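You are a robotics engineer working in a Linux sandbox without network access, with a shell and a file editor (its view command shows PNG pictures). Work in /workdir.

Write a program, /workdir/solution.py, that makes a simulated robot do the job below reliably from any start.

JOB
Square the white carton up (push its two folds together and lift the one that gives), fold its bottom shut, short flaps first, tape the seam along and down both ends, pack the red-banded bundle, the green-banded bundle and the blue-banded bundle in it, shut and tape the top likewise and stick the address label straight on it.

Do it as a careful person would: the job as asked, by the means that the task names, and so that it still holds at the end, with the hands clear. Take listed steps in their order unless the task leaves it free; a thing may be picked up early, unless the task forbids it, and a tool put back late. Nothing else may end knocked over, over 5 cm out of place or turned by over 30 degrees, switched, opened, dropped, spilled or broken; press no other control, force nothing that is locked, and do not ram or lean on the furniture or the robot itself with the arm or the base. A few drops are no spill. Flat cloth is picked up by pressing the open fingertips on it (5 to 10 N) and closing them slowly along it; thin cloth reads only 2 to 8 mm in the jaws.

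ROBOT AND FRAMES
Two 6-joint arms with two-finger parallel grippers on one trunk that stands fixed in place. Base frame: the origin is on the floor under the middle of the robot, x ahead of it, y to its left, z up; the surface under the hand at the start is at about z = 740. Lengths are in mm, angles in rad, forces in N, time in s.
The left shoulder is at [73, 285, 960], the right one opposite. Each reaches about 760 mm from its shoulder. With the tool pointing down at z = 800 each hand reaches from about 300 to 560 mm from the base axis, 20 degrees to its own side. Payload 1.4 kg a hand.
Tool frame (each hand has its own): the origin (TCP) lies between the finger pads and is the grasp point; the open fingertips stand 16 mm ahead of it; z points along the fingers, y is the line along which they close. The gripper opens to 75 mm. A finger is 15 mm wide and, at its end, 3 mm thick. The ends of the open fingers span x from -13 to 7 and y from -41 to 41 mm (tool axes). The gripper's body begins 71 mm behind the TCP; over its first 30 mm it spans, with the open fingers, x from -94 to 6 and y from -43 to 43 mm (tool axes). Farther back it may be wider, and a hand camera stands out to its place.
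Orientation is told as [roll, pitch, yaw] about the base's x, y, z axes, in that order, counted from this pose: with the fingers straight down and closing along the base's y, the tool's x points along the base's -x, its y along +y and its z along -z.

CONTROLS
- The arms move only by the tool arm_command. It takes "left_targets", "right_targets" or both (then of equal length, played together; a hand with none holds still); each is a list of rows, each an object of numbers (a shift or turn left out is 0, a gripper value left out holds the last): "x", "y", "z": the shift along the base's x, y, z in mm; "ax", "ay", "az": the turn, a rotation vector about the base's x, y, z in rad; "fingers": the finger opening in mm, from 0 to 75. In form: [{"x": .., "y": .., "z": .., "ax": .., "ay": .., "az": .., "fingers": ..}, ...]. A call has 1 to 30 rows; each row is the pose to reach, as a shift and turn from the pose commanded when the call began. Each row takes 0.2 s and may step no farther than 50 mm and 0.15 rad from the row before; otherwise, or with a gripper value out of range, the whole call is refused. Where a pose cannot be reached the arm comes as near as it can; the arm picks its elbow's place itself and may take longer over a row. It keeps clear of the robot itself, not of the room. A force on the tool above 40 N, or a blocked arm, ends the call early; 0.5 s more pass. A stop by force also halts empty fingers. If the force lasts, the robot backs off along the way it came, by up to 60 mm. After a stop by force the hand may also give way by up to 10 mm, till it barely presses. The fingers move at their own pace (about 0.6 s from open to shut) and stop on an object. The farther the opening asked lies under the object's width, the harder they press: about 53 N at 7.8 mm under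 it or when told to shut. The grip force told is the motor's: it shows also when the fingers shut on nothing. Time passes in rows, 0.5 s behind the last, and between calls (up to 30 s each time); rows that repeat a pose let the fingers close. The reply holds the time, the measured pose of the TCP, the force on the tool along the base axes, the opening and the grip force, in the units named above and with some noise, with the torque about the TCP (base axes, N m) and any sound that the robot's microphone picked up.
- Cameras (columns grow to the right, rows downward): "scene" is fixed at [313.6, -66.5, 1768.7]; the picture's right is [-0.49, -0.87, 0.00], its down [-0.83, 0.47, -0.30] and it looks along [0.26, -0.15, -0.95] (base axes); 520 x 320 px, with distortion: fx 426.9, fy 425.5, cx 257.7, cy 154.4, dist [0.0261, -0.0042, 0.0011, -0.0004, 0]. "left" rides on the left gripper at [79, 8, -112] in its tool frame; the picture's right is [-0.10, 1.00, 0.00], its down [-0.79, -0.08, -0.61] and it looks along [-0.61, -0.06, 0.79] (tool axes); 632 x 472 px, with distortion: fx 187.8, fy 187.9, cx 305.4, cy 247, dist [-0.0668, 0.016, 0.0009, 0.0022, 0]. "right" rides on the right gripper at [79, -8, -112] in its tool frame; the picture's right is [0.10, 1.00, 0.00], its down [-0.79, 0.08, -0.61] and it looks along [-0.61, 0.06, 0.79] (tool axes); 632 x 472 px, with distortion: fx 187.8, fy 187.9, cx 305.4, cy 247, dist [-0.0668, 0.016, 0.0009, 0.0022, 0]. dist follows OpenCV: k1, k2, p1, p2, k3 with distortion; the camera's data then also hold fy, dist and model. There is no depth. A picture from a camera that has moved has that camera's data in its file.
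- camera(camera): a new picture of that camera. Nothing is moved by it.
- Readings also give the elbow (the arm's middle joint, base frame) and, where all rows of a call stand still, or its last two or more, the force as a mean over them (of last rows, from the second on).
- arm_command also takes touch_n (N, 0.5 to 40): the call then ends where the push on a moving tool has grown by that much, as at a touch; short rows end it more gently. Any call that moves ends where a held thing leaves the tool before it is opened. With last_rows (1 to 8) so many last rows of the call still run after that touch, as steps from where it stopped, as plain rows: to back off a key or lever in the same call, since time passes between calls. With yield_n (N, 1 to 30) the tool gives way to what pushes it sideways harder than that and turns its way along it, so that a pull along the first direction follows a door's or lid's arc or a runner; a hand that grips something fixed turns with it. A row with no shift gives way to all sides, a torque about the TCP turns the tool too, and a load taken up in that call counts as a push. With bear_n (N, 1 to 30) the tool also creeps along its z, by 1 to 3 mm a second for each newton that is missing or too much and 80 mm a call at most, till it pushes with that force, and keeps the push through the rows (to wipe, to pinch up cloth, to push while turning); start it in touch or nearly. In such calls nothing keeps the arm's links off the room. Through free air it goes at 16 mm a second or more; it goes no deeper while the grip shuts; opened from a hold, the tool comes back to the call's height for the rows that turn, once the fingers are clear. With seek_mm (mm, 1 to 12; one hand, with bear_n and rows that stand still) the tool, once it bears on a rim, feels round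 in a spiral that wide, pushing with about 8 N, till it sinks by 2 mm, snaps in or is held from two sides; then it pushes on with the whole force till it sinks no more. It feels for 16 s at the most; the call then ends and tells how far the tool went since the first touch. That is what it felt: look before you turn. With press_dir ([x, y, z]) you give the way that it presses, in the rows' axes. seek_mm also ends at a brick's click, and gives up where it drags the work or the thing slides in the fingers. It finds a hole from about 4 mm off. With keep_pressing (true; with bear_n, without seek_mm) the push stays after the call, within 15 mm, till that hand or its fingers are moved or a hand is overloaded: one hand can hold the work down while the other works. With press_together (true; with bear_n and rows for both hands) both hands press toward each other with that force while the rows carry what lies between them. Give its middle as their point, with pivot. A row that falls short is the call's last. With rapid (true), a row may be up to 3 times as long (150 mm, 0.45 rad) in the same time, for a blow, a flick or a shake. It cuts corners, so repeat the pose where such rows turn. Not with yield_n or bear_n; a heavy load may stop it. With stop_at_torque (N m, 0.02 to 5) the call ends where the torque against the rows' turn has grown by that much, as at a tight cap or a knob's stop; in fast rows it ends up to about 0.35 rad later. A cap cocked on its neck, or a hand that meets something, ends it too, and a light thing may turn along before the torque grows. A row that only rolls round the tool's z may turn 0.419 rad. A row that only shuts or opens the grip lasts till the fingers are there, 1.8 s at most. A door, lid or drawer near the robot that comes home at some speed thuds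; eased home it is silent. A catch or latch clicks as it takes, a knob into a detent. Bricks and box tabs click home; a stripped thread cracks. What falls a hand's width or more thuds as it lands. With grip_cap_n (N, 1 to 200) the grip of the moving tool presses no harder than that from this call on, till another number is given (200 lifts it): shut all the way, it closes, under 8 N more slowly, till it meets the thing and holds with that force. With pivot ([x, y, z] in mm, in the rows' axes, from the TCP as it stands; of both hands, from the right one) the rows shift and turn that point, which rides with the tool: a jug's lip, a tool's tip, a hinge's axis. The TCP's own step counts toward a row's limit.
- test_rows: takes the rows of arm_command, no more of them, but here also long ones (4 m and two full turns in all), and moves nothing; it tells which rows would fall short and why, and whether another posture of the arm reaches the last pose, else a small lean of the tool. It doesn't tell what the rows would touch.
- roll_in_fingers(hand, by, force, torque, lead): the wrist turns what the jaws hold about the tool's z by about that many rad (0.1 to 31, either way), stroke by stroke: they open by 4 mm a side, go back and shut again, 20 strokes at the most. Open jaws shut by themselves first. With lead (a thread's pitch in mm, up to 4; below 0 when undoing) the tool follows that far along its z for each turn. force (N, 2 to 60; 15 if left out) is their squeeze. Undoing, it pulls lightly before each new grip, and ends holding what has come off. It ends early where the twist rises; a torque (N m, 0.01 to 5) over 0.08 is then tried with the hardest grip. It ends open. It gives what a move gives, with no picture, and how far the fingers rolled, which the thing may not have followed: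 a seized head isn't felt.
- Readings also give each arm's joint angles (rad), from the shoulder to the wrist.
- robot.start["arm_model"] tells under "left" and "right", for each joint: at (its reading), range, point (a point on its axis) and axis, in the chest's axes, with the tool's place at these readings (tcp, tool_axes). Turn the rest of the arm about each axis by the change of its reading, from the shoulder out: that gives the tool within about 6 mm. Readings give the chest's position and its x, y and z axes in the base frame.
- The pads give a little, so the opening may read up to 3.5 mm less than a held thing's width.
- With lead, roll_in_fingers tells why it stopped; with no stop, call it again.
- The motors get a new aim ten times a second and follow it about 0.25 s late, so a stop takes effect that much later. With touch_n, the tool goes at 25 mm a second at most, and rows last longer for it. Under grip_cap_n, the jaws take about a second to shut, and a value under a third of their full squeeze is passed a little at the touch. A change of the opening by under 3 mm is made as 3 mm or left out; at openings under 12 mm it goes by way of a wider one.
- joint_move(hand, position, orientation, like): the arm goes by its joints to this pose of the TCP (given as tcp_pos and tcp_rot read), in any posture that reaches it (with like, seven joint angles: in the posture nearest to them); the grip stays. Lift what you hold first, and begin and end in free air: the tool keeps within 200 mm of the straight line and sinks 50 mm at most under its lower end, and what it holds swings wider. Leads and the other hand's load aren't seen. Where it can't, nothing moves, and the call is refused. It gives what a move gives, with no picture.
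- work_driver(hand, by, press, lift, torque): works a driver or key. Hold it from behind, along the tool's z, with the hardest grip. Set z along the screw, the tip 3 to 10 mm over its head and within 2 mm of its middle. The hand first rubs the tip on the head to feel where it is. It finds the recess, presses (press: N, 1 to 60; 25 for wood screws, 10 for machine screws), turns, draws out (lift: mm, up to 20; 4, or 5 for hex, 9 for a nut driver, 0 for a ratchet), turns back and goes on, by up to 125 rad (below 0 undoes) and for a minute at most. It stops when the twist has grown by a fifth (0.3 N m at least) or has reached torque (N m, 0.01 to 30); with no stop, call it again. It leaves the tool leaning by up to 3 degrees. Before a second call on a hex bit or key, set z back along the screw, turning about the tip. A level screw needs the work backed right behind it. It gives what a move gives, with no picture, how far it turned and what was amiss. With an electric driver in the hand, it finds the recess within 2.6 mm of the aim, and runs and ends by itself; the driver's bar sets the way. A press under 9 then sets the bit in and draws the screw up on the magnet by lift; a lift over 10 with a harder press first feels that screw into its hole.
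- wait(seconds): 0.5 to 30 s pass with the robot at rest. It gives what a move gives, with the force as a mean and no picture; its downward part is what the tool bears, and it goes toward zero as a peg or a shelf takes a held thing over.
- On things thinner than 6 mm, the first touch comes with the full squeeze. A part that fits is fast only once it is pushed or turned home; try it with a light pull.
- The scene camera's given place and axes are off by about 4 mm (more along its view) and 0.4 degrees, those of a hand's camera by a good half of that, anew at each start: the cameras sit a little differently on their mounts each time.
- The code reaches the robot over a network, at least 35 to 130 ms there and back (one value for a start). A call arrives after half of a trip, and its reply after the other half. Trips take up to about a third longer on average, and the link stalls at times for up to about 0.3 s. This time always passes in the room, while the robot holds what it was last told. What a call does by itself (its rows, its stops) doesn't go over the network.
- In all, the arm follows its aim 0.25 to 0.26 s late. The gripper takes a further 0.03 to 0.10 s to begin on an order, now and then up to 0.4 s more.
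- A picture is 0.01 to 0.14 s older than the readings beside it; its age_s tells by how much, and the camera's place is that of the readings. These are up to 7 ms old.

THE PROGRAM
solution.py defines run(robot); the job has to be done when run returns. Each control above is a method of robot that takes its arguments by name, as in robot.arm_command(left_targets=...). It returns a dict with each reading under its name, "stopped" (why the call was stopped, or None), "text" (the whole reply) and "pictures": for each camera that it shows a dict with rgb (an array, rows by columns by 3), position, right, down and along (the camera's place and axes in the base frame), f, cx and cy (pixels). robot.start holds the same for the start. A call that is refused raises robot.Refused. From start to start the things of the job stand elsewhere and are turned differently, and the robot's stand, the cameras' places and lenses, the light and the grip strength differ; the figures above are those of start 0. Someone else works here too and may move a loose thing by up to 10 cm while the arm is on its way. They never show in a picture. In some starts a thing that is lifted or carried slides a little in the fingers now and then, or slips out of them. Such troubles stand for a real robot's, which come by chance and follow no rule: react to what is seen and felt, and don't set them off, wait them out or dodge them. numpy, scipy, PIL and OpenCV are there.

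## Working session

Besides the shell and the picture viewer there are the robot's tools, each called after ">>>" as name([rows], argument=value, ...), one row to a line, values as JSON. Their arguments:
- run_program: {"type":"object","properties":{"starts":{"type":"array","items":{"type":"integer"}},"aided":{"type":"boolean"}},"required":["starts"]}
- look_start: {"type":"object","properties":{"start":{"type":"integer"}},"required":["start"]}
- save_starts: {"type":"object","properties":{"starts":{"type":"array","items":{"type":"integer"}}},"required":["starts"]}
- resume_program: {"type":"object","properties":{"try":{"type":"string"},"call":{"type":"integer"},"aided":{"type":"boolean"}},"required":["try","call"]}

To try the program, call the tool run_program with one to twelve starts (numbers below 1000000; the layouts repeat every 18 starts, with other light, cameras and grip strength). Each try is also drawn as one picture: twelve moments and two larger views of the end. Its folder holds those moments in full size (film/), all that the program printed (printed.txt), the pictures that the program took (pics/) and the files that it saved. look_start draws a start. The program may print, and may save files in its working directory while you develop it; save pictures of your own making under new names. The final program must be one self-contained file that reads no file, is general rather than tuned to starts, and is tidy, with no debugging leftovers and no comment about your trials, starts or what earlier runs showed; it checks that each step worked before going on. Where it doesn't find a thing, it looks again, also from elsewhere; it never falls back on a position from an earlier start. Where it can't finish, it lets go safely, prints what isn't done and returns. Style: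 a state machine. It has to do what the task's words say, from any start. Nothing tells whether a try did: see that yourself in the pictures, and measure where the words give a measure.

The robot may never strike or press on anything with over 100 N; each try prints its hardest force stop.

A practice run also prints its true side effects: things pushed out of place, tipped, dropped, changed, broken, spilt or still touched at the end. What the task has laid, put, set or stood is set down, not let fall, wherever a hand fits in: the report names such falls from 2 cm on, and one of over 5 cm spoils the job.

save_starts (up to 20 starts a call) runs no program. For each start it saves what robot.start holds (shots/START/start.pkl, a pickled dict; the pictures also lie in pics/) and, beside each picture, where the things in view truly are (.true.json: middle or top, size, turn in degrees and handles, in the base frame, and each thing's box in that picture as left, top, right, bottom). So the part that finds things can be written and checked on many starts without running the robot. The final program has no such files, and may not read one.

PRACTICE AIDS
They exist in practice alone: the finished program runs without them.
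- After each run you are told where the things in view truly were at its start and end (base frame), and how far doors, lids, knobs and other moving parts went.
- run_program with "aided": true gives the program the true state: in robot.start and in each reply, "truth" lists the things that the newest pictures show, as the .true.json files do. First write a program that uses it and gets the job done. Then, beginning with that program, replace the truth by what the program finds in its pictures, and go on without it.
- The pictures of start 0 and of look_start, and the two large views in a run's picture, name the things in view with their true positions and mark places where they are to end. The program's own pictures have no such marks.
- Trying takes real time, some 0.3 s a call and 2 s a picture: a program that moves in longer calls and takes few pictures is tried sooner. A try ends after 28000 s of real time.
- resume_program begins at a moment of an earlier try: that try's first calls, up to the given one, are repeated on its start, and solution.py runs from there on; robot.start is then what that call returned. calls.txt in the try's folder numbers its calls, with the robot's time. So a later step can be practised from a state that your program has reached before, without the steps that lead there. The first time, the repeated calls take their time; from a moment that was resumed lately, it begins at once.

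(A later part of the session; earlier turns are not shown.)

```bash
cd /workdir && for f in old/x/x_lib.py old/x/x_fold.py old/x/x_pinch.py old/x/x_gun.py; do echo "#### $f"; cat $f; done
```

```text
#### old/x/x_lib.py
EDGE = np.array([7.0, 0, 16])
def wall(): return TRUTH['white carton left wall']['now']
def edge_pose(C, side, tilt, lean=0.0, gap=0.0):
    z = np.array([-side * math.tan(tilt), lean, -1]); R = C.R @ axes(z, x=-side * X)
    return Pose(C.at([side * (185 + gap), 0, 15 * math.sin(tilt) + 3 * abs(lean)]) - R @ EDGE, R)
def fold_poses(b, arm, K, side, end, angles, r=60, places=(-35, 0, 35), steepest=0.75, **kw):
    spots, scores = [], []; was = dict(K.angles)
    for phi in angles:
        K.angles[side, end] = phi * DEG
        if kw.get('both'): K.angles[kw['both'], end] = phi * DEG
        put(b, K); f = K.flap(side, end, phi * DEG)
        opts = [f.at([s, r, 6]) for s in places]; spots.append((opts, f))
        steep = np.clip(steepest + (TURNS[:, :, 2] @ f.R[:, 2]), 0, None) + kw.get('cost', 0)
        scores.append([b.fitness(arm, p, opening=0, ignore=kw.get('ignore', ())) - steep for p in opts])
    K.angles = was; put(b, K)
    res = [b.sequence([s[k] for s in scores]) for k in range(len(places))]; k = int(np.argmax([r[1] for r in res])); print('fold', [round(float(r[1]), 2) for r in res])
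    return [(Pose(o[k] - Rm @ TIP, Rm), f) for (o, f), Rm in zip(spots, res[k][0])]
def level(P):
    """nearest pose that stands level"""
    R = P.R.copy(); k = int(np.abs(R[2]).argmax()); up = np.sign(R[2, k]) * R[:, k]
    return Pose(P.p, turn(np.cross(up, Z)) @ R)
def lathe(b, K, goal, angle, spot, force=8):
    L, R = b.left, b.right; start = K.pose; n = int(abs(angle) / (16 * DEG)) + 1; height = TABLE + 165
    end = Pose(goal.p, goal.R @ about(X, -angle)); path = [start]
    for t in np.linspace(0, 1, n + 1):
        P = start.toward(end, t); P = Pose([P.p[0], P.p[1], height], P.R @ about(X, t * angle)); path.append(P)
    path.append(goal)
    O = [(a, r) for a in (0, 12, -12, 25, -25, 40, -40) for r in range(0, 360, 15)]
    grips = [tip_pose(Pose(R=about(X, r * DEG)), about(X, -r * DEG) @ (spot + [-113 - 7 * abs(math.sin(a * DEG)), 0, 0]), (math.cos(a * DEG), 0, math.sin(a * DEG)), y=Y) for a, r in O]
    G = Pose([g.p for g in grips], [g.R for g in grips]); sl, sr = [], []
    for P in path:
        K.pose = P; put(b, K); sl.append(b.rate(L, P @ G, opening=44, touching=True, ignore=('arm',)))
        sr.append(b.fitness(R, P.at(spot + [116, 0, 0]), opening=0, ignore=('arm',)) - np.clip(0.6 + TURNS[:, :, 2] @ P.R[:, 0], 0, None))
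    sl = np.min(sl, 0) - np.array([abs(a) / 200 for a, r in O]); g = grips[int(sl.argmax())]; turns, worst = b.sequence(sr, stiff=2); print('lathe', sl.max(), O[int(sl.argmax())], worst, turns[0][:, 2] @ start.R, turns[-1][:, 2] @ goal.R)
    K.pose = start; put(b, K)
    PL = [P @ g for P in path]; PR = [Pose(P.at(spot + [116, 0, 0]) - T @ TIP, T) for P, T in zip(path, turns)]; xs = [P.R[:, 0] for P in path]
    b.travel(R, PR[0] + 22 * xs[0], 0); b.travel(L, PL[0] + -22 * xs[0], 44)
    b.follow({L: [Step(PL[0] + -2 * xs[0])], R: [Step(PR[0] + 2 * xs[0])]}, 40); show_box(b, 'near')
    def step(k, F, d=0): return {L: Step(PL[k] + d * Z, F * xs[k]), R: Step(PR[k] + d * Z, -F * xs[k])}
    def go(*steps, speed=100): b.follow({a: [s[a] for s in steps] for a in b.arms}, speed); F = show_box(b).pose; brief(b, L, F); brief(b, R, F)
    go(step(0, force), speed=40); go(step(1, force)); [go(step(k, force), speed=70) for k in range(2, len(path) - 1)]
    go(step(-1, force, 10), step(-1, force, -2), speed=50); go(step(-1, 0), speed=40)
    b.follow({L: [Step(PL[-1] + -25 * xs[-1])], R: [Step(PR[-1] + 25 * xs[-1])]}, 60); return show_box(b, 'done')
#### old/x/x_fold.py
def pinch_fold(b, K, side, end, arms, top=50, press=3):
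    K0 = K.at(Pose()); G, names = pinches(K0, [(side, end)], depth=2, steps=6); G = K0.flap(side, end).inverse() @ G
    A = np.linspace(K.angles[side, end], top * DEG, 5); opts = []
    room = np.min([hand_room(K0.folded({(side, end): a}), K0.flap(side, end, a) @ G, o, f'carton {side} flap {end}') for a, o in ((A[0], 24), (A[2], 24), (A[-1], 3))], 0)
    drop(b, K)
    for arm in arms:
        r = np.min([b.rate(arm, K.flap(side, end, a) @ G, opening=24, touching=True) for a in A[::2]] + [room / 6], 0); opts.append((r.max(), arm, r.argmax()))
    r, arm, k = max(opts, key=lambda o: o[0]); print('pinch fold', arm.name, names[k], round(r, 2), room[k]); put(b, K)
    take(b, K, arm, K0.flap(side, end) @ G[k]); K1 = show_box(b, 'pinched'); M = -K.wall(side, end).R[:, 0]
    b.follow({arm: [Step(K.flap(side, end, a) @ G[k], -press * Z, moment=M * 330 * min(1, (a - A[0]) / 0.4)) for a in A]}, 60); show_box(b, 'folded'); brief(b, arm)
    P = K.flap(side, end, 0.5 * A[-1]) @ G[k]; b.move(arm, P, speed=60); b.grip(arm, 24); b.shift(arm, -40 * P.R[:, 2])
    if DRY: K = K.folded({(side, end): 24 * DEG}); put(b, K); return K
    return show_box(b, 'free')
def push_plan(b, arm, K, side, end, angles, both, r=58, opening=0, s=0):
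    spots, scores = [], []; K0 = K.at(Pose())
    for phi in angles:
        fold = {(n, end): max(phi * DEG, K.angles[n, end]) for n in (side, both)}; K2 = K.folded(fold); f = K2.flap(side, end); drop(b, K)
        spot = f.at([s, r, 6]); P = Pose(spot - TURNS @ TIP, TURNS); score = b.rate(arm, P, opening=opening, ignore=('arm',)); ok = np.flatnonzero(score > 0)
        B = hand_balls(opening); B = B[B[:, 2] < 0]; c = P[ok].at(B[:, :3]); room = np.min([(t.distance(c) - B[:, 3]).min(-1) for t in K2.blocks().values()], 0)
        half = (c - K.pose.p) @ b.away[arm] - B[:, 3]
        score[ok] = np.minimum(score[ok], np.minimum(room / 10, (half.min(-1) + 15) / 20)); spots.append((spot, f)); scores.append(score)
    put(b, K); turns, worst = b.sequence(scores, stiff=1.5); print('push', arm.name, side, round(worst, 2), np.array([s.max() for s in scores]), np.round(turns[[0, -1], :, 2] @ K.pose.R, 2).ravel())
    return [(Pose(p - Rm @ TIP, Rm), f) for (p, f), Rm in zip(spots, turns)]
def absorb(b, arm, gain=0.7):
    limit = np.array([.05, .05, .05, .15, .15, .1])
    arm.trim = np.clip(arm.trim + gain * (arm.reach(arm.aim.pose)[0] - arm.reach(arm.true_pose())[0]), -limit, limit)
def push_pair(b, K, sides, end, angles, r=58, moment=350, places=(0, 0)):
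    P = {}; b.away = b.__dict__.get('away') or {a: K.wall(s).R[:, 2] for a, s in zip(b.arms, sides)}
    for arm, side, other, s in zip(b.arms, sides, sides[::-1], places): P[arm] = push_plan(b, arm, K, side, end, angles, other, r, s=s)
    del b.away
    for arm in b.arms: p, f = P[arm][0]; b.travel(arm, p + 15 * f.R[:, 2], 0); b.settle(arm)
    for k, phi in enumerate(angles):
        b.follow({a: [Step(P[a][k][0], -P[a][k][1].R[:, 2] * np.clip((phi - K.angles[s, end] / DEG) / 25, 0, 1) * moment / r)] for a, s in zip(b.arms, sides)}, 60); K2 = show_box(b, phi)
        print('      ', *[np.round(K2.flap(s, end).local(a.true_pose().at(TIP))) for a, s in zip(b.arms, sides)], *[np.round(-a.force @ K2.flap(s, end).R) for a, s in zip(b.arms, sides)], *[np.round(norm(a.true_pose().p - a.aim.pose.p)) for a in b.arms])
        for a in b.arms: absorb(b, a)
    return P
def home(b, arm): b.travel(arm, Pose([330, 150 if arm is b.left else -420, 1010], READ_UPRIGHT))
def park(b): b.travel(b.left, Pose([380, 260, 1210], axes([1, -0.3, -0.6], x=-Z)))
def fork_pose(K, side, end, turn_, s, height, opening, gap=1.0):
    """Jaws astride a wall, the outer finger beside it; height of the tips over the crease."""
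    W = K.wall(side, end); R = W.R @ turn_
    return Pose(W.at([s, 46.5 + height, BOARD + gap - opening / 2]) - R @ TIP, R)
def crease(b, K, arm, side, end):
    opts = []; K2 = K.folded({(side, end): 170 * DEG}); K0 = K2.at(Pose()); drop(b, K)
    for tau in (-15, -8, 0, 8, 15):
        for sg in (1, -1):
            T = about(Z, tau * DEG) @ axes(-Y, y=sg * Z)
            for s in range(-50, 51, 5):
                P = stack([fork_pose(K, side, end, T, s, h, o) for h, o in ((40, 55), (-28, 40), (-28, 14))])
                others = [t for n, t in K2.blocks().items() if side not in n]; B = hand_balls(40); c = P[1:].at(B[:, :3])
                room = np.min([(t.distance(c) - B[:, 3]).min() for t in others]); opts.append((min(b.rate(arm, P, opening=40).min(), room / 10), tau, s, T, room))
    r, tau, s, T, room = max(opts, key=lambda o: o[0]); print('crease', round(r, 2), tau, s, round(room)); put(b, K)
    b.travel(arm, fork_pose(K, side, end, T, s, 45, 55, 4), 55); b.settle(arm)
    for h, o, F in ((10, 55, 2), (-8, 50, 6), (-20, 45, 6), (-28, 35, 6), (-28, 22, 4), (-28, 11, 3)):
        b.follow({arm: [Step(fork_pose(K, side, end, T, s, h, o, 2), -F * Z, o)] * 2}, 40); K2 = show_box(b, (h, o)); print('     ', np.round(K2.wall(side, end).local(arm.true_pose().at(TIP)) - [0, 46.5, 0]), arm.opening, arm.squeeze)
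        absorb(b, arm, 0.5)
    arm.trim *= 0; b.follow({arm: [Step(fork_pose(K, side, end, T, s, h, o, 4), None, o) for h, o in ((-20, 30), (0, 45), (45, 55))]}, 60)
    if DRY: K = K.folded({(side, end): 92 * DEG}); put(b, K); return K
    return show_box(b, 'free')
def carry_fold(b, K, arm, side, end, goal, top=75, press=3):
    K0 = K.at(Pose()); G, names = pinches(K0, [(side, end)], depth=4, steps=6); G = K0.flap(side, end).inverse() @ G; KG = K.at(goal)
    A = np.linspace(K.angles[side, end], top * DEG, 5)
    room = np.min([hand_room(K0.folded({(side, end): a}), K0.flap(side, end, a) @ G, o, f'carton {side} flap {end}') for a, o in ((A[0], 24), (A[2], 24), (A[-1], 3))], 0); drop(b, K)
    r = np.min([b.rate(arm, F @ G, opening=24, touching=True) for F in [K.flap(side, end)] + [KG.flap(side, end, a) for a in A[::2]]] + [room / 6], 0); k = r.argmax(); print('carry fold', names[k], round(r[k], 2)); put(b, K); g = G[k]
    take(b, K, arm, K0.flap(side, end) @ g); drop(b, K)
    b.follow({arm: [Step(K.flap(side, end) @ g + 25 * Z), Step(KG.flap(side, end) @ g + 25 * Z), Step(KG.flap(side, end) @ g)]}, 70); b.settle(arm); show_box(b, 'moved'); M = -KG.wall(side, end).R[:, 0]
    b.follow({arm: [Step(KG.flap(side, end, a) @ g, -press * Z, moment=M * 330 * min(1, (a - A[0]) / 0.4)) for a in A]}, 60); show_box(b, 'folded'); brief(b, arm)
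    P = KG.flap(side, end, 0.5 * A[-1]) @ g; b.move(arm, P, speed=60); b.grip(arm, 24); b.shift(arm, -40 * P.R[:, 2])
    if DRY: K = KG.folded({(side, end): 37 * DEG}); put(b, K); return K
    return show_box(b, 'free')
#### old/x/x_pinch.py
def pinches(K, flaps, depth=10, steps=8):
    """Tool poses in the carton's frame that take a flap by an edge."""
    out, names = [], []
    for side, end in flaps:
        f = K.at(Pose()).flap(side, end); w = (HALF[1] if SIDES[side][0] else HALF[0]) - 3
        spots = [((s * (w - 18), FLAP - depth), -Y) for s in np.linspace(-1, 1, 7)] + [((s * (w - depth), r), -s * X) for s in (1, -1) for r in (45, 60)]
        for (s, r), inward in spots:
            for a in range(-75, 76, steps):
                for sg in (1, -1):
                    R = axes(about(Z, a * DEG) @ inward, y=sg * Z)
                    out.append(f @ Pose(np.array([s, r, 1.5]) - R @ [-3, 0, 4], R)); names.append((side, end, round(s), r, 'free' if inward[1] else 'side', a, sg))
    return Pose([p.p for p in out], [p.R for p in out]), names
def lying(x, y, yaw): return Pose([x, y, TABLE + 78], about(Z, yaw * DEG) @ about(X, -90 * DEG))
def s2(x, y, yaw): return Pose([x, y, TABLE + 127.5], about(Z, yaw * DEG) @ about(X, math.pi))
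def box_balls(K):
    pts = []
    for B in K.blocks().values():
        pts += [B.pose.at([a, c, 0]) for a in np.linspace(-1, 1, int(B.half[0] / 22) + 1) * (B.half[0] - 4) for c in np.array([-1, 1]) * (B.half[1] - 4)]
    return np.array(pts)
def grip_scores(b, arm, K, P, G, names, **kw):
    was = K.pose; K.pose = P; put(b, K); own = np.array([f'carton {n[0]} flap {n[1]}' for n in names]); r = np.zeros(len(names))
    for o in set(own): r[own == o] = b.rate(arm, P @ G[own == o], opening=24, touching=True, ignore=('arm', o))
    K.pose = was; put(b, K); return r
def drop(b, K): [b.things.pop(n, None) for n in K.blocks()]
def plan_hold(b, K, flaps, goals, arms, cost=0.0):
    G, names = pinches(K, flaps); opts = []; goals = Pose([g.p for g in goals], [g.R for g in goals])
    for arm in arms:
        put(b, K); r0 = np.minimum(b.rate(arm, K.pose @ G, opening=24, touching=True, ignore=('carton',)), hand_room(K.at(Pose()), G, 24) / 8); keep = np.argsort(-r0)[:50]; drop(b, K)
        E = goals[:, None] @ G[keep]
        r = np.minimum(np.minimum(arm.reach(E)[1], arm.reach(E + 50 * Z)[1]) / 0.25, 1); r = np.minimum(r, r0[keep]) + 0.2 * (r + r0[keep]) - np.reshape(cost, (-1, 1))
        i, j = np.unravel_index(np.argsort(-r, axis=None)[:60], r.shape)
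        r = np.minimum(r[i, j], 1.4 * b.rate(arm, E[i, j], opening=24, touching=True, ignore=('arm',))); k = r.argmax(); opts.append((r[k], arm, keep[j[k]], goals[i[k]]))
    r, arm, k, goal = max(opts, key=lambda o: o[0]); print('hold', arm.name, names[k], round(r, 2), goal.p, round(yaw_of(goal) / DEG)); put(b, K)
    return arm, G[k], goal
def take(b, K, arm, g):
    P = K.pose @ g; b.travel(arm, P + -45 * P.R[:, 2], 30); b.settle(arm); b.move(arm, P, speed=50); b.grip(arm, 0); print('o', arm.opening)
def bring(b, K, arm, g, goal, swing=True):
    K2 = K if DRY else show_box(b, 'grip'); drop(b, K)
    pts = arm.true_pose().local(box_balls(K2)); arm.load = np.c_[pts, np.full(len(pts), 5.0)]
    b.shift(arm, 30 * Z, speed=60); show_box(b, 'up'); drop(b, K); E = goal @ g
    if swing: b.travel(arm, E + 30 * Z, pace=0.7)
    else: b.move(arm, E + 30 * Z)
    show_box(b, 'there'); drop(b, K)
    b.move(arm, E, speed=40); show_box(b, 'down'); brief(b, arm); b.grip(arm, 30); arm.load = np.zeros((0, 4)); b.shift(arm, -45 * E.R[:, 2], speed=60)
    if DRY: K = K.at(goal); put(b, K); return K
    return show_box(b, 'free')
def hand_room(K, G, opening, skip=None):
    B = hand_balls(opening); c = G.at(B[:, :3])
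    return np.min([(t.distance(c) - B[:, 3]).min(-1) for n, t in K.blocks().items() if n != skip], 0)
#### old/x/x_gun.py
ROLLER, ROLLER_R = np.array([108.0, -59, 0]), 12.5
GUN_BALLS = np.array([(26 * math.cos(a), 26 * math.sin(a), 0, 30) for a in np.arange(6) * math.pi / 3] + [(110, -62, z, 13) for z in (-16, 0, 16)] + [(70, -35, z, 18) for z in (-12, 12)]
                     + [(x, -24, 0, 16) for x in range(-70, -181, -22)], float)
def true_gun():
    t = TRUTH['red tape gun']; return Pose(t['centre'], about(Z, t['yaw'] * DEG)) @ Pose([31.4, 6.2, 0])
def gun_grip(x=-90, tilt=0.0, depth=4, flip=1):
    R = about(Y, -tilt * DEG) @ axes(-Z, x=X if flip else -X); return Pose(np.array([x, -24, 0]) + depth * R[:, 2], R)
def gun_pose(centre, t, alpha):
    """the roller's centre, the way of travel, and the handle's angle above it"""
    a = alpha * DEG; x = -(math.cos(a) * t + math.sin(a) * Z); y = -math.sin(a) * t + math.cos(a) * Z; R = np.column_stack([x, y, np.cross(x, y)])
    return Pose(centre - R @ ROLLER, R)
def look_at(b, arm, spot, eye, wide=25):
    """a pose from which the camera, near eye, sees the spot"""
    cam = np.array([79, 8 * arm.side, -112.]); view = unit([-0.1, 0, 1]); eyes = eye + np.random.default_rng(0).normal(0, wide, (12, 3)); P = []
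    for e in eyes:
        ok = TURNS[(TURNS @ view) @ unit(spot - e) > 0.96]; P.append((e - ok @ cam, ok))
    P = Pose(np.vstack([p[0] for p in P]), np.vstack([p[1] for p in P])); r = b.rate(arm, P); print('look', round(r.max(), 2)); return P[int((r + 0.1 * P.R[:, 2, 0]).argmax())]
def gun_truth(b):
    for t in b.reply.get('truth') or []:
        if 'tape' in t['name']: print('    ', {k: v for k, v in t.items() if k not in ('box',)})
def ring(radius, z, count=40):
    spots = [np.array([math.cos(a), math.sin(a), 0]) for a in np.arange(count + 1) * 2 * math.pi / count]
    return [(radius * a + z * Z, radius * b + z * Z, unit(a + b)) for a, b in zip(spots, spots[1:])]
def redness(shot):
    rgb = shot.rgb.astype(np.float32); return rgb[..., 0] - 1.4 * rgb[..., 1]
def refine(shot, image, outline, pose, prior, radii=(10, 6, 3, 2), least=12, seen=None):
    camera, change = shot.camera(), np.zeros(6); image = blurred(image, 0.8)
    for radius in radii:
        at, normal = outline.pixels(shot, pose.nudged(change), camera)
        found, good = find_edges(image, at, normal, radius, least); good &= shot.inside(at) & (True if seen is None else seen)
        if good.sum() < 10: return pose, 0, 9
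        def misfit(x): return ((shot.project(pose.nudged(x).at(outline.points[good]), camera) - found[good]) * normal[good]).sum(-1)
        change = solve(misfit, change, prior, max(0.5, radius / 5), 4)[0]
    return pose.nudged(change), good.mean(), np.median(np.abs(misfit(change)))
HUB = Outline(ring(38, 26), 10, 1)
def tape(b, K, g, pics=False):
    L, R = b.left, b.right; pt = g.local(ROLLER); t = K.pose.R[:, 0] * np.sign(K.pose.R[1, 0]); F = Pose(K.pose.p + 53.5 * Z, axes(Z, x=t)); y = F.R[:, 1]; d = np.zeros(3)
    def G(s, h, a): return gun_pose(F.at(d + [s, 0, h]), t, a) @ g
    def go(*rows):
        b.follow({R: [Step(G(s, h, a), ft * t - fz * Z, point=pt) for s, h, a, ft, fz in rows]}, 45); K2 = true_box(b); print(BASE + b.calls, rows[-1], np.round(F.local(K2.pose.p)), end=''); brief(b, R, F, pt)
        return F.local(R.true_pose().at(pt))
    go((-140, -48, 85, 0, 0)); b.settle(R); go((-125.5, -48, 85, 3, 0)); p = go((-125.5, -48, 85, 6.5, 0), (-125.5, -48, 85, 6.5, 0)); d[0] = 0 if DRY else np.clip(p[0] + 125.5, -8, 8)
    go((-125.5, -16, 85, 6, -1)); go((-127, -16, 85, 0, 0), (-131, 19, 85, 0, -1), (-104, 19, 82, 0, 0)); p = go((-104, 12.5, 82, 0, 3), (-104, 12.5, 82, 0, 6)); d[2] = 0 if DRY else np.clip(p[2] - 12.5, -8, 8)
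    go((-65, 12.5, 82, 1, 6)); go((-25, 12.5, 82, 1, 6))
    b.move(L, L.aim.pose, speed=60); b.shift(L, 70 * Z + 40 * t); park(b); show_box(b)
    go((20, 12.5, 60, 1, 6)); go((65, 12.5, 38, 1, 6)); go((104, 12.5, 18, 1, 6)); go((106, 15, 18, 0, 0), (133, 17, 10, 0, 0), (133, -24, 0, 0, 0)); b.settle(R); MEMO['d'] = d
    near(b, K, g)
def near(b, K, g):
    L, R = b.left, b.right; pt = g.local(ROLLER); t = K.pose.R[:, 0] * np.sign(K.pose.R[1, 0]); F = Pose(K.pose.p + 53.5 * Z, axes(Z, x=t)); d = MEMO['d']
    def G(s, h, a): return gun_pose(F.at(d + [s, 0, h]), t, a) @ g
    def go(*rows):
        b.follow({R: [Step(G(s, h, a), ft * t - fz * Z, point=pt) for s, h, a, ft, fz in rows]}, 45); K2 = true_box(b); print(BASE + b.calls, rows[-1], np.round(F.local(K2.pose.p)), end=''); brief(b, R, F, pt)
    qs = [R.reach(G(*x))[0] for x in ((126, -24, 0), (126, -66, 0), (126, -66, 32))]; qs += [R.order(q, R.torques(q, -6 * t, pt)) for q in qs]; opts = []; down = TURNS[TURNS[:, 2, 2] < -0.4]; push = -9 * Z + 2.5 * t
    for s in (40, 65, 85):
        for k in (-55, 55):
            P = Pose(F.at([s, k, 0]) - down @ TIP, down); r = b.rate(L, P, opening=0, touching=True, ignore=('arm',)); ok = np.flatnonzero(r > 0.4)
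            if not len(ok): continue
            q = L.reach(P[ok])[0]; q = np.array([q, [L.order(x, L.torques(x, push, TIP)) for x in q]]); r = b.clearance(L, q, opening=0, ignore=('carton',), other_q=qs).min(0); opts.append((r.max(), s, k, P[ok][int(r.argmax())]))
    r, s, k, P = max(opts, key=lambda o: o[0]); print('press', round(r, 2), s, k, P.R[:, 2] @ F.R)
    b.travel(L, P + 25 * Z, 0); b.settle(L); b.move(L, P, push=-4 * Z, speed=60); brief(b, L, F); b.move(L, P, push=push, speed=60); brief(b, L, F)
    go((125.5, -24, 0, -2.5, 0)); go((125.5, -24, 0, -6, 0)); go((125.5, -66, 0, -6, 1)); snap(b, L, 'l0')
    for a in (12, 22, 28, 34): go((125.5, -66, a, -5, 0))
    go((125.5, -66, 32, 0, 0), (150, -66, 20, 0, 0)); snap(b, L, 'l1')
    b.move(L, P, speed=60); b.shift(L, 60 * Z); park(b); show_box(b)
```

View /workdir/start0/pics/000_scene.png

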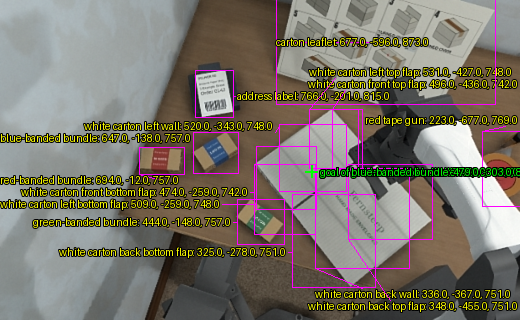

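```bash
cd /workdir && for f in old/x/x_iron.py old/x/x_flip.py old/x/x_pack.py old/x/x_shut.py old/x/x_label.py; do echo "#### $f"; cat $f; done
```

```text
#### old/x/x_iron.py
def stack(P): return Pose([p.p for p in P], [p.R for p in P])
def bar_point(sg): return np.array([-40, sg * 65.0, -58])
def bar_pose(spot, way, sg, pitch=10, roll=0):
    """The lower finger's ridge (sg: the side of the tool's y that is down) on a spot, the fingers pointing along way."""
    R = axes(way * math.cos(pitch * DEG) - Z * math.sin(pitch * DEG), y=-sg * Z) @ about(Z, roll * DEG)
    return Pose(spot - R @ bar_point(sg), R)
HEEL_TIP, HEEL_WAY = np.array([-12.0, 0, 15]), unit([81.0, 0, 80])
def heel_pose(spot, way, slope, back, yaw=0, roll=0):
    """The heel of the shut fingers on a spot, back mm behind their tips; they point along way and rise by slope."""
    d = about(Z, yaw * DEG) @ way * math.cos(slope * DEG) + Z * math.sin(slope * DEG)
    R = axes(d, x=Z) @ about(Z, roll * DEG) @ axes(HEEL_WAY, x=X).T
    pt = HEEL_TIP - back * HEEL_WAY + Y * np.sign(-R[2, 1]) * (3 + 0.22 * back) * min(1, abs(roll) / 15)
    return Pose(spot - R @ pt, R), pt

SHORT_PLAN = [(0, 18, 3), (0, 18, 6.5), (12, 17, 7.5), (25, 15, 8), (40, 12, 7.5), (55, 8, 7), (70, 3, 6.5), (85, -4, 6.5), (97, -14, 6.5), (106, -22, 6.5)]
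def short_iron(b, K, arm, side, end, back=35):
    way = -K.wall(side, end).R[:, 2]; opts = []; drop(b, K)
    def steps(yaw, roll, s):
        out = []
        for phi, slope, V in SHORT_PLAN:
            P, pt = heel_pose(K.flap(side, end, phi * DEG).at([s, FLAP, BOARD]) - 8 * Z, way, slope, back, yaw, roll)
            out.append(Step(P, V * (0.15 * way - Z), 0, pt))
        return out
    walls = [t for n, t in K.blocks().items() if side not in n and ('flap' not in n or n.endswith(f' {end}'))]; B = hand_balls(0)
    for yaw in (-30, -20, -10, 0, 10, 20, 30):
        for roll in (-45, -30, -15, 0, 15, 30, 45):
            for s in (-25, 0, 25):
                P = stack([x.pose for x in steps(yaw, roll, s)]); c = P.at(B[:, :3]); room = min((t.distance(c) - B[:, 3]).min() for t in walls)
                opts.append((min(b.rate(arm, P, opening=0, ignore=('arm',)).min(), room / 15) - abs(roll) / 300 - abs(yaw) / 200 - abs(s) / 300, yaw, roll, s))
    r, yaw, roll, s = max(opts); print('iron', arm.name, side, round(r, 2), yaw, roll, s); put(b, K); S = steps(yaw, roll, s)
    b.travel(arm, S[0].pose + 28 * Z, 0); b.settle(arm); extra = 0
    for x, p in zip(S, SHORT_PLAN):
        b.follow({arm: [Step(x.pose, x.push - extra * Z, 0, x.point)]}, 60); K2 = show_box(b, p[0]); brief(b, arm, K.wall(side, end) @ Pose([0, 46.5, 0]), x.point)
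        if p[0] > 20: extra = np.clip(extra + 0.1 * (arm.true_pose().at(x.point) - x.pose.at(x.point))[2], -3, 3)
    b.follow({arm: [Step(S[-3].pose), Step(S[-6].pose + 25 * Z)]}, 80)
    if DRY: K = K.folded({(side, end): 56 * DEG}); put(b, K); return K
    return show_box(b, 'free')
def drive(b, arm, steps, F, tags, gain=0.1, first=3):
    extra = 0
    for k, (x, tag) in enumerate(zip(steps, tags)):
        b.follow({arm: [Step(x.pose, x.push - extra * Z, x.fingers, x.point)]}, 60); show_box(b, tag); brief(b, arm, F, x.point)
        if k >= first: extra = np.clip(extra + gain * (arm.true_pose().at(x.point) - x.pose.at(x.point))[2], -3, 3)
#### old/x/x_flip.py
def ridge(scores):
    """One column for each row, next to the last row's, such that the scores stay high; and the lowest of them."""
    cost, came, columns = 0.0, [], np.arange(scores.shape[1])
    moves = np.abs(columns[:, None] - columns)
    for row in scores:
        total = cost + np.where(moves > 1, 1e9, 0.02 * moves)
        came.append(total.argmin(1))
        cost = total.min(1) + (1 - row) ** 4
    path = [int(cost.argmin())]
    for back in came[:0:-1]:
        path.append(back[path[-1]])
    return path[::-1], scores[np.arange(len(path)), path[::-1]].min()
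def flip(b, K, goal, squeeze=6.0, height=12.0):
    L, R = b.left, b.right; sx = np.sign(K.pose.R[1, 0]); spot = height * Z; corners = np.array([(0, y, z) for y in (-78, 78) for z in (-54, 128)]) - spot
    def path(way):
        start, end, out = K.pose @ Pose(spot), goal @ Pose(spot, about(X, -way * math.pi)), []
        for part in np.r_[0, np.linspace(0, 1, 13), 1]:
            P = start.toward(end, part) @ Pose(R=about(X, way * part * math.pi)); P.p[2] = TABLE - (corners @ P.R[2]).min(); out.append(P)
        for k in range(1, 14): out[k] = out[k] + (22 if k < 13 else 15) * Z
        return stack(out)
    drop(b, K); opts = []; leans = np.arange(-30, 31, 7.5) * DEG
    for way in (1, -1):
        P = path(way)
        for r in range(0, 360, 15):
            turns = about(X, r * DEG) @ axes(-sx * X, y=Y) @ about(Y, leans); G = Pose((sx * (113 + 9 * np.abs(np.sin(leans))))[:, None] * X - turns @ (TIP - 3 * X), turns)
            scores = b.rate(L, P[:, None] @ G, opening=40, ignore=('arm',)) - np.abs(leans) / 3
            if scores.max(1).min() > -0.3: chosen, worst = ridge(scores); opts.append((worst, way, r, G[chosen], leans[chosen]))
    score, way, r, G, lean = max(opts, key=lambda o: o[0]); lean = np.round(lean / DEG); P = path(way); ts = sx * P.R[:, :, 0]; ends = P.p - 115 * ts
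    sr = np.min([b.fitness(R, e, opening=0, ignore=('arm',)) for e in ends[[0, 4, 7, 10, 14]]], 0) - 2 * np.clip(0.85 - TURNS[:, :, 2] @ ts[7], 0, None)
    sr -= np.clip(10 - hand_room(Carton(Pose(ends[0] + 117 * ts[0], P.R[0])), Pose(ends[0] - TURNS @ TIP - 10 * ts[0], TURNS), 0), 0, None) / 10
    T = TURNS[sr.argmax()]; print('flip', round(score, 2), way, r, lean, round(sr.max(), 2), T[:, 2], T[:, 0]); put(b, K)
    if DRY: drop(b, K); [why(b, L, P[k] @ G[k], opening=40) for k in (0, 4, 7, 10, 14)]; put(b, K)
    def step(k, F, gap=0): return {L: Step(P[k] @ G[k] + gap * ts[k], -F * ts[k], 40), R: Step(Pose(ends[k] - gap * ts[k] - T @ TIP, T), F * ts[k], 0)}
    def go(*steps, speed=70): b.follow({a: [s[a] for s in steps] for a in b.arms}, speed); F = show_box(b).pose; brief(b, L, F); brief(b, R, F)
    for a in (R, L): b.travel(a, step(0, 0, 20)[a].pose, step(0, 0)[a].fingers); b.settle(a)
    go(step(0, 0, 2), speed=40); go(step(0, 3), speed=40); go(step(0, squeeze), speed=40); go(step(1, squeeze))
    for k in range(2, 14, 2): go(step(k, squeeze), step(k + 1, squeeze))
    go(step(14, squeeze), speed=40); go(step(14, 0), speed=40); go(step(14, 0, 30))
    if DRY: K = K.at(goal); put(b, K); return K
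    return show_box(b, 'done')
#### old/x/x_pack.py
BUNDLE = np.array([98.0, 55.0, 34.0])
BUNDLE_BALLS = np.array([(x, y, z, 9) for x in (-40, -13, 13, 40) for y in (-18.5, 18.5) for z in (9, 25)], float)
COLOURS = ('red', 'green', 'blue')
def bundle_grips():
    """Tool poses in a bundle's frame, with the jaws across it."""
    turns = about(Y, np.arange(-45, 46, 7.5) * DEG) @ READ_UPRIGHT
    turns = np.concatenate([turns, about(Z, math.pi) @ turns])
    return stack([Pose([s, 0, 23], R) for R in turns for s in (0, -20, 20)])
GRIPS = bundle_grips()
def true_bundle(c):
    t = TRUTH[f'{c}-banded bundle']; return flat_pose(*t['centre'][:2], t['yaw'] * DEG, t['centre'][2] - 17)
def pick_scores(b, arm, name, B, ignore=(), GRIPS=GRIPS):
    P = B @ GRIPS; ignore = ('arm', name) + ignore
    r = np.minimum(b.rate(arm, P, opening=68, touching=True, ignore=ignore), b.rate(arm, P + 45 * Z, opening=68, touching=True, ignore=ignore))
    return r - np.abs(GRIPS.p[:, 0]) / 200
PACK_GRIP = Pose([12, 0, 23], about(Y, 20 * DEG) @ READ_UPRIGHT)
PACK_GRIPS = stack([PACK_GRIP, Pose(R=about(Z, math.pi)) @ PACK_GRIP])
def packing_path(K, place):
    """Tool poses that take a bundle down into the carton: to its far end, its near end, or on top of those two."""
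    t = K.pose.R[:, 0] * np.sign(K.pose.R[1, 0]); F = Pose(K.pose.p - 44.5 * Z, axes(Z, x=t)); end = (1, -1, 1)[place]
    stages = [(30, 186, 16), (32, 150, 11), (40, 100, 7)] + [[(50, 45, 6), (54, 3, 6)], [(50, 50, 6), (50, 3, 6)], [(34, 65, 6), (30, 37, 6)]][place]
    return stack([F @ Pose([end * s, -10, h], about(X, -roll * DEG)) @ PACK_GRIPS[int(end > 0)] for s, h, roll in stages])
FOOT = np.array([(x, y, 17) for x in (-49, -16, 16, 49) for y in (-27.5, 27.5)] + [(-49, 0, 17), (49, 0, 17)])
def put_bundle(b, c, B): b.things['bundle ' + c] = block(B, (-49, -27.5, 0), (49, 27.5, 34))
def floor_room(b, T, points, ignore):
    least = T.local(points)[..., :2].min(-1) + 10
    for n, t in b.things.items():
        if not n.startswith(ignore): least = np.minimum(least, t.distance(points))
    return least.min(-1)
def grasp(b, arm, c, B, g):
    P = B @ g; b.travel(arm, P + 45 * Z, 70); b.settle(arm); snap(b, arm, 'pre' + c); b.move(arm, P, speed=60); b.settle(arm, 2); o = b.grip(arm, 0); b.things.pop('bundle ' + c)
    arm.load = np.c_[g.local(BUNDLE_BALLS[:, :3]), BUNDLE_BALLS[:, 3]]; b.shift(arm, 45 * Z, speed=80); print('grasp', c, o, arm.opening, TRUTH[c + '-banded bundle']['centre'], np.round((arm.true_pose() @ g.inverse()).at(17 * Z)))
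def release(b, arm, opening):
    b.follow({arm: [Step(arm.aim.pose + -2 * Z, -1.5 * Z)]}, 30); b.grip(arm, opening); arm.load = np.zeros((0, 4))
def spots_on(b, T, ignore):
    P = stack([flat_pose(x, y, a * DEG) for x in range(250, 701, 25) for y in range(-450, 251, 25) for a in range(-90, 90, 30)])
    room = floor_room(b, T, P.at(FOOT), ignore); return P[room > 15], room[room > 15]
def packable(b, P):
    return np.minimum(*[np.clip(b.right.reach(P[:, None] @ PACK_GRIPS + h * Z)[1] / 0.25, -3, 1) for h in (0, 60)]).max(1)
def slide_grips(spots, height, opening):
    """Tool poses with both fingertips on a level top, or with the shut tips, lying on their side, for the reach."""
    turns = (about(Z, np.arange(0, 360, 15) * DEG)[:, None] @ np.concatenate([about(Y, np.array([0, -15, -30, -42]) * DEG) @ READ_UPRIGHT, about(Y, -62 * DEG) @ about(Z, np.array([-80, 80]) * DEG) @ READ_UPRIGHT])).reshape(-1, 3, 3)
    G = stack([Pose([x, y, height] - R @ [6 * -np.sign(R[2, 0]) * (abs(R[2, 0]) > 0.1), 0, 16], R) for x, y in spots for R in turns])
    return G, np.where(np.abs(G.R[:, 2, 1]) < 0.1, opening, 0)
SLIDES = slide_grips([(0, 0), (-25, 0), (25, 0)], 34, 30)
def slide(b, arm, path, g, opening, force):
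    b.travel(arm, path[0] @ g + 25 * Z, opening); b.settle(arm); b.move(arm, path[0] @ g, push=-3 * Z, speed=40)
    pull = 0.3 * force * unit(path[-1].p - path[0].p + 1e-6)
    b.follow({arm: [Step(P @ g, -force * Z + pull * (0 < k)) for k, P in enumerate(path)] + [Step(path[-1] @ g), Step(path[-1] @ g + 40 * Z)]}, 60)
def move_bundle(b, T, c, B, P, value, check):
    """Brings a bundle to the free place of most worth that passes the check, carrying or sliding it."""
    name = 'bundle ' + c; P, value = P[value > 0], value[value > 0]; opts = []; kw = dict(touching=True, ignore=('arm', name))
    P, value = Pose(np.vstack([P.p, P.p]), np.vstack([P.R, P.R @ about(Z, math.pi)])), np.r_[value, value]
    near = (norm(P.p - B.p) < 200) & (np.abs(P.p[:, 2] - B.p[2]) < 10) & (P.R[:, :, 0] @ B.R[:, 0] > 0.2)
    for i in np.flatnonzero(near): near[i] = (floor_room(b, T, stack([B.toward(P[i], u) for u in np.linspace(0.15, 1, 8)]).at(FOOT), (name,)) > np.linspace(-6, 6, 8)).all()
    for arm in b.arms:
        for carry, G, r0, allowed in ((True, GRIPS, pick_scores(b, arm, name, B), value > 0), (False, SLIDES[0], b.rate(arm, B @ SLIDES[0], opening=30, **kw) - 0.4 * (SLIDES[1] == 0), near)):
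            ok, among = np.flatnonzero(r0 > 0.1), np.flatnonzero(allowed)
            if not len(ok) or not len(among): continue
            r = np.minimum(np.minimum(arm.reach(P[among][:, None] @ G[ok])[1] / 0.2, 1), r0[ok])
            opts += [(value[i] + 0.5 * row.max() - 0.2 * (not carry), arm, carry, i, ok[np.argsort(-row)[:min(4, (row > 0.1).sum())]]) for i, row in zip(among, r) if row.max() > 0.1]
    if DRY: print(c, len(value), near.sum(), len(opts), value.max(initial=0))
    for score, arm, carry, i, ks in sorted(opts, key=lambda o: -o[0])[:400]:
        G = (GRIPS if carry else SLIDES[0])[ks]; r = np.min([b.rate(arm, P[i] @ G + h * Z, opening=68 if carry else 30, **kw) for h in (0, 45)], 0)
        if r.max() > 0.3 and check(P[i]): break
    else: return None
    g = G[r.argmax()]; print('move', c, arm.name, carry, round(score, 2), P.p[i], round(yaw_of(P[i]) / DEG)); rest(b, b.other(arm))
    if carry: grasp(b, arm, c, B, g); b.travel(arm, P[i] @ g + 30 * Z); b.settle(arm); b.move(arm, P[i] @ g, speed=50); release(b, arm, 70); b.move(arm, P[i] @ g + 45 * Z)
    else: slide(b, arm, [B.toward(P[i], u) for u in np.linspace(0, 1, 5)], g, SLIDES[1][ks[r.argmax()]], 6); print(TRUTH[c + '-banded bundle'])
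    put_bundle(b, c, P[i]); return P[i]
def rest(b, arm):
    P = arm.tool([0.25 if arm is b.left else -0.55, -0.25, 1.45, 1.35, math.pi / 2, 0])
    if arm.aim.pose.gap(P)[0] > 5: b.travel(arm, P)
def shelve(b, T, K, todo):
    S = stack([flat_pose(x, y, a * DEG, SHELF_TOP) for x in (60, 85) for y in (-105, -10, 85) for a in (-15, 0, 15)])
    for _ in range(8):
        if not todo: return
        for k in todo:
            if not DRY or k not in MEMO: MEMO[k] = true_bundle(k)
            put_bundle(b, k, MEMO[k])
        room = np.min([np.full(len(S.p), 60.0)] + [t.distance(S.at(FOOT)).min(-1) for n, t in b.things.items() if n.startswith('bundle')], 0)
        value = np.where(room > 15, packable(b, S), -1)
        for k in todo:
            moved = move_bundle(b, T, k, MEMO[k], S, value, lambda P: pick_scores(b, b.right, 'bundle ' + k, P, (), PACK_GRIPS).max() > 0.4)
            if moved: MEMO[k] = moved; todo.remove(k); break
        else:
            for k in todo:
                P, room = spots_on(b, T, ('bundle ' + k,)); near = norm(P.p - MEMO[k].p) < 200; P, room = P[near], room[near]
                value = np.max([np.clip(a.reach(P[:, None] @ GRIPS)[1] / 0.2, 0, 1).sum(1) for a in b.arms], 0) / 20 + np.minimum(room, 40) / 100 - 0.4
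                moved = move_bundle(b, T, k, MEMO[k], P, np.minimum(value, 1), lambda P: max(pick_scores(b, a, 'bundle ' + k, P).max() for a in b.arms) > 0.5)
                if moved: MEMO[k] = moved; break
            else: raise Failed('stuck')
def pack(b, T, K, c, place):
    R = b.right; name = 'bundle ' + c; B = MEMO[c] if DRY else true_bundle(c); r = pick_scores(b, R, name, B, (), PACK_GRIPS); path = packing_path(K, place)
    print('pack', c, r, b.rate(R, path, opening=60, ignore=('arm', 'carton')), hand_room(K, path, 70)); rest(b, b.left); grasp(b, R, c, B, PACK_GRIPS[r.argmax()])
    b.travel(R, path[0] + 6 * Z, margin=10); b.settle(R); snap(b, R, 'over' + c); K = show_box(b); K.pose = level(K.pose); path = packing_path(K, place)
    for n in range(1, 5): b.move(R, path[n], speed=60); show_box(b, n); brief(b, R)
    release(b, R, 70); snap(b, R, 'in' + c); b.follow({R: [Step(path[n]) for n in (3, 2, 1, 0)]}, 80); snap(b, R, 'out' + c); K = show_box(b); t = TRUTH[c + '-banded bundle']; print(K.pose.local(t['centre']), t['yaw'], t['tilt']); K.pose = level(K.pose); return K
#### old/x/x_shut.py
def lid(K): return K.pose @ Pose(50.5 * Z)
def iron_short(b, K, arm, side, plan):
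    way = -K.wall(side).R[:, 2]; opts = []; drop(b, K)
    def steps(yaw, roll, s):
        out = []
        for phi, slope, V in plan:
            P, pt = heel_pose(K.flap(side, TOP, phi * DEG).at([s, FLAP, BOARD]) - 8 * Z, way, slope, 35, yaw, roll)
            out.append(Step(P, V * (0.15 * way - Z), 0, pt))
        return out
    walls = [t for n, t in K.blocks().items() if side not in n and not n.endswith('-1')]; B = hand_balls(0)
    for yaw in (-30, -20, -10, 0, 10, 20, 30):
        for roll in (-45, -30, -15, 0, 15, 30, 45):
            for s in (-25, 0, 25):
                P = stack([x.pose for x in steps(yaw, roll, s)]); c = P.at(B[:, :3]); room = min((t.distance(c) - B[:, 3]).min() for t in walls)
                opts.append((min(b.rate(arm, P, opening=0, ignore=('arm',)).min(), room / 15) - abs(roll) / 300 - abs(yaw) / 200 - abs(s) / 300, yaw, roll, s))
    r, yaw, roll, s = max(opts); print('iron', arm.name, side, round(r, 2), yaw, roll, s); put(b, K); S = steps(yaw, roll, s)
    b.travel(arm, S[0].pose + 28 * Z, 0); b.settle(arm); drive(b, arm, S, lid(K), [p[0] for p in plan], first=3)
    b.follow({arm: [Step(S[-2].pose), Step(S[4].pose + 25 * Z)]}, 80)
    if DRY: K = K.folded({(side, TOP): 50 * DEG}); put(b, K); return K
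    K = show_box(b, 'free'); K.pose = level(K.pose); return K
def again(b, K, **a):
    if DRY: K = K.folded({(s, TOP): v * DEG for s, v in a.items()}); put(b, K); return K
    K = show_box(b); K.pose = level(K.pose); return K
def shut(b, K, plan):
    L, R = b.left, b.right
    K = iron_short(b, K, L, 'left', plan); home(b, L)
    K = iron_short(b, K, R, 'right', plan); F = lid(K); t = -F.R[:, 0]
    def hold(h, V):
        P, pt = heel_pose(F.at([-5, 18, h]), t, 0, 59, 0, -8); return Step(P, -V * Z, 0, pt)
    def bar(side, phi, V, roll):
        n = -K.wall(side).R[:, 2]
        return Step(bar_pose(K.flap(side, TOP, phi * DEG).at([0, FLAP, BOARD]) + 90 * t, -t, 1, 8, np.sign(n[0]) * roll), V * (0.12 * n - Z), 75, bar_point(1))
    def tips(h, V):
        P, pt = heel_pose(F.at([65, -32, h]), t, -14, 0, 0, -8); return Step(P, -V * Z, 0, pt)
    b.travel(R, hold(90, 0).pose, 0); b.settle(R); drive(b, R, [hold(*x) for x in ((45, 1), (30, 5), (15, 8), (2, 11), (0, 12))], F, 'abcde', first=9); K = again(b, K, left=90, right=90)
    S = [bar('front', *x) for x in ((0, 3, 12), (0, 7, 12), (12, 9, 12), (25, 9.5, 10), (40, 9, 8), (55, 8.5, 5), (70, 8, 2), (82, 8, 0), (90, 9, 0))]
    b.travel(L, S[0].pose + 25 * Z, 75); b.settle(L); drive(b, L, S[:5], F, (0, 0, 12, 25, 40))
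    b.follow({R: [hold(10, 0), Step(hold(60, 0).pose + -30 * t), Step(hold(110, 0).pose + -80 * t)]}, 80); show_box(b, 'R off')
    drive(b, L, S[5:], F, (55, 70, 82, 90), first=9); K = again(b, K, front=90); F = lid(K); t = -F.R[:, 0]
    b.travel(R, tips(30, 0).pose, 0); b.settle(R); drive(b, R, [tips(4, 3), tips(4, 11)], F, 'ab', first=9)
    S = [bar('back', *x) for x in ((0, 3, 12), (0, 7, 12), (12, 9, 12), (25, 9.5, 10), (40, 8.5, 8), (55, 7, 5), (70, 6.5, 2), (90, 8, 0), (90, 12, 0))]
    b.follow({L: [Step(L.true_pose()), Step(L.true_pose() + 100 * Z), Step(S[0].pose + 25 * Z)]}, 100); b.settle(L); show_box(b, 'over')
    drive(b, L, S, F, (0, 0, 12, 25, 40, 55, 70, 90, 90), first=9)
    b.follow({R: [tips(4, 0), tips(50, 0)]}, 80); return again(b, K, back=90)
#### old/x/x_label.py
def true_label():
    t = TRUTH['address label']; return Pose(t['centre'], about(Z, t['yaw'] * DEG))
def label_truth(b, tag=''):
    for t in b.reply.get('truth') or []:
        if 'label' in t['name']: print(BASE + b.calls, tag, {k: v for k, v in t.items() if k not in ('box',)})
def label_grip(heading, pitch, up, spot=(24, -43)):
    """heading: 0 along the label from its free end, 90 from its side; up: the side of the tool's y that is on top"""
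    d = about(Z, heading * DEG) @ Y * math.cos(pitch * DEG) - Z * math.sin(pitch * DEG); R = axes(d, y=up * Z)
    return Pose(np.array([*spot, 0]) - R @ [-3, 0, 8], R)
```

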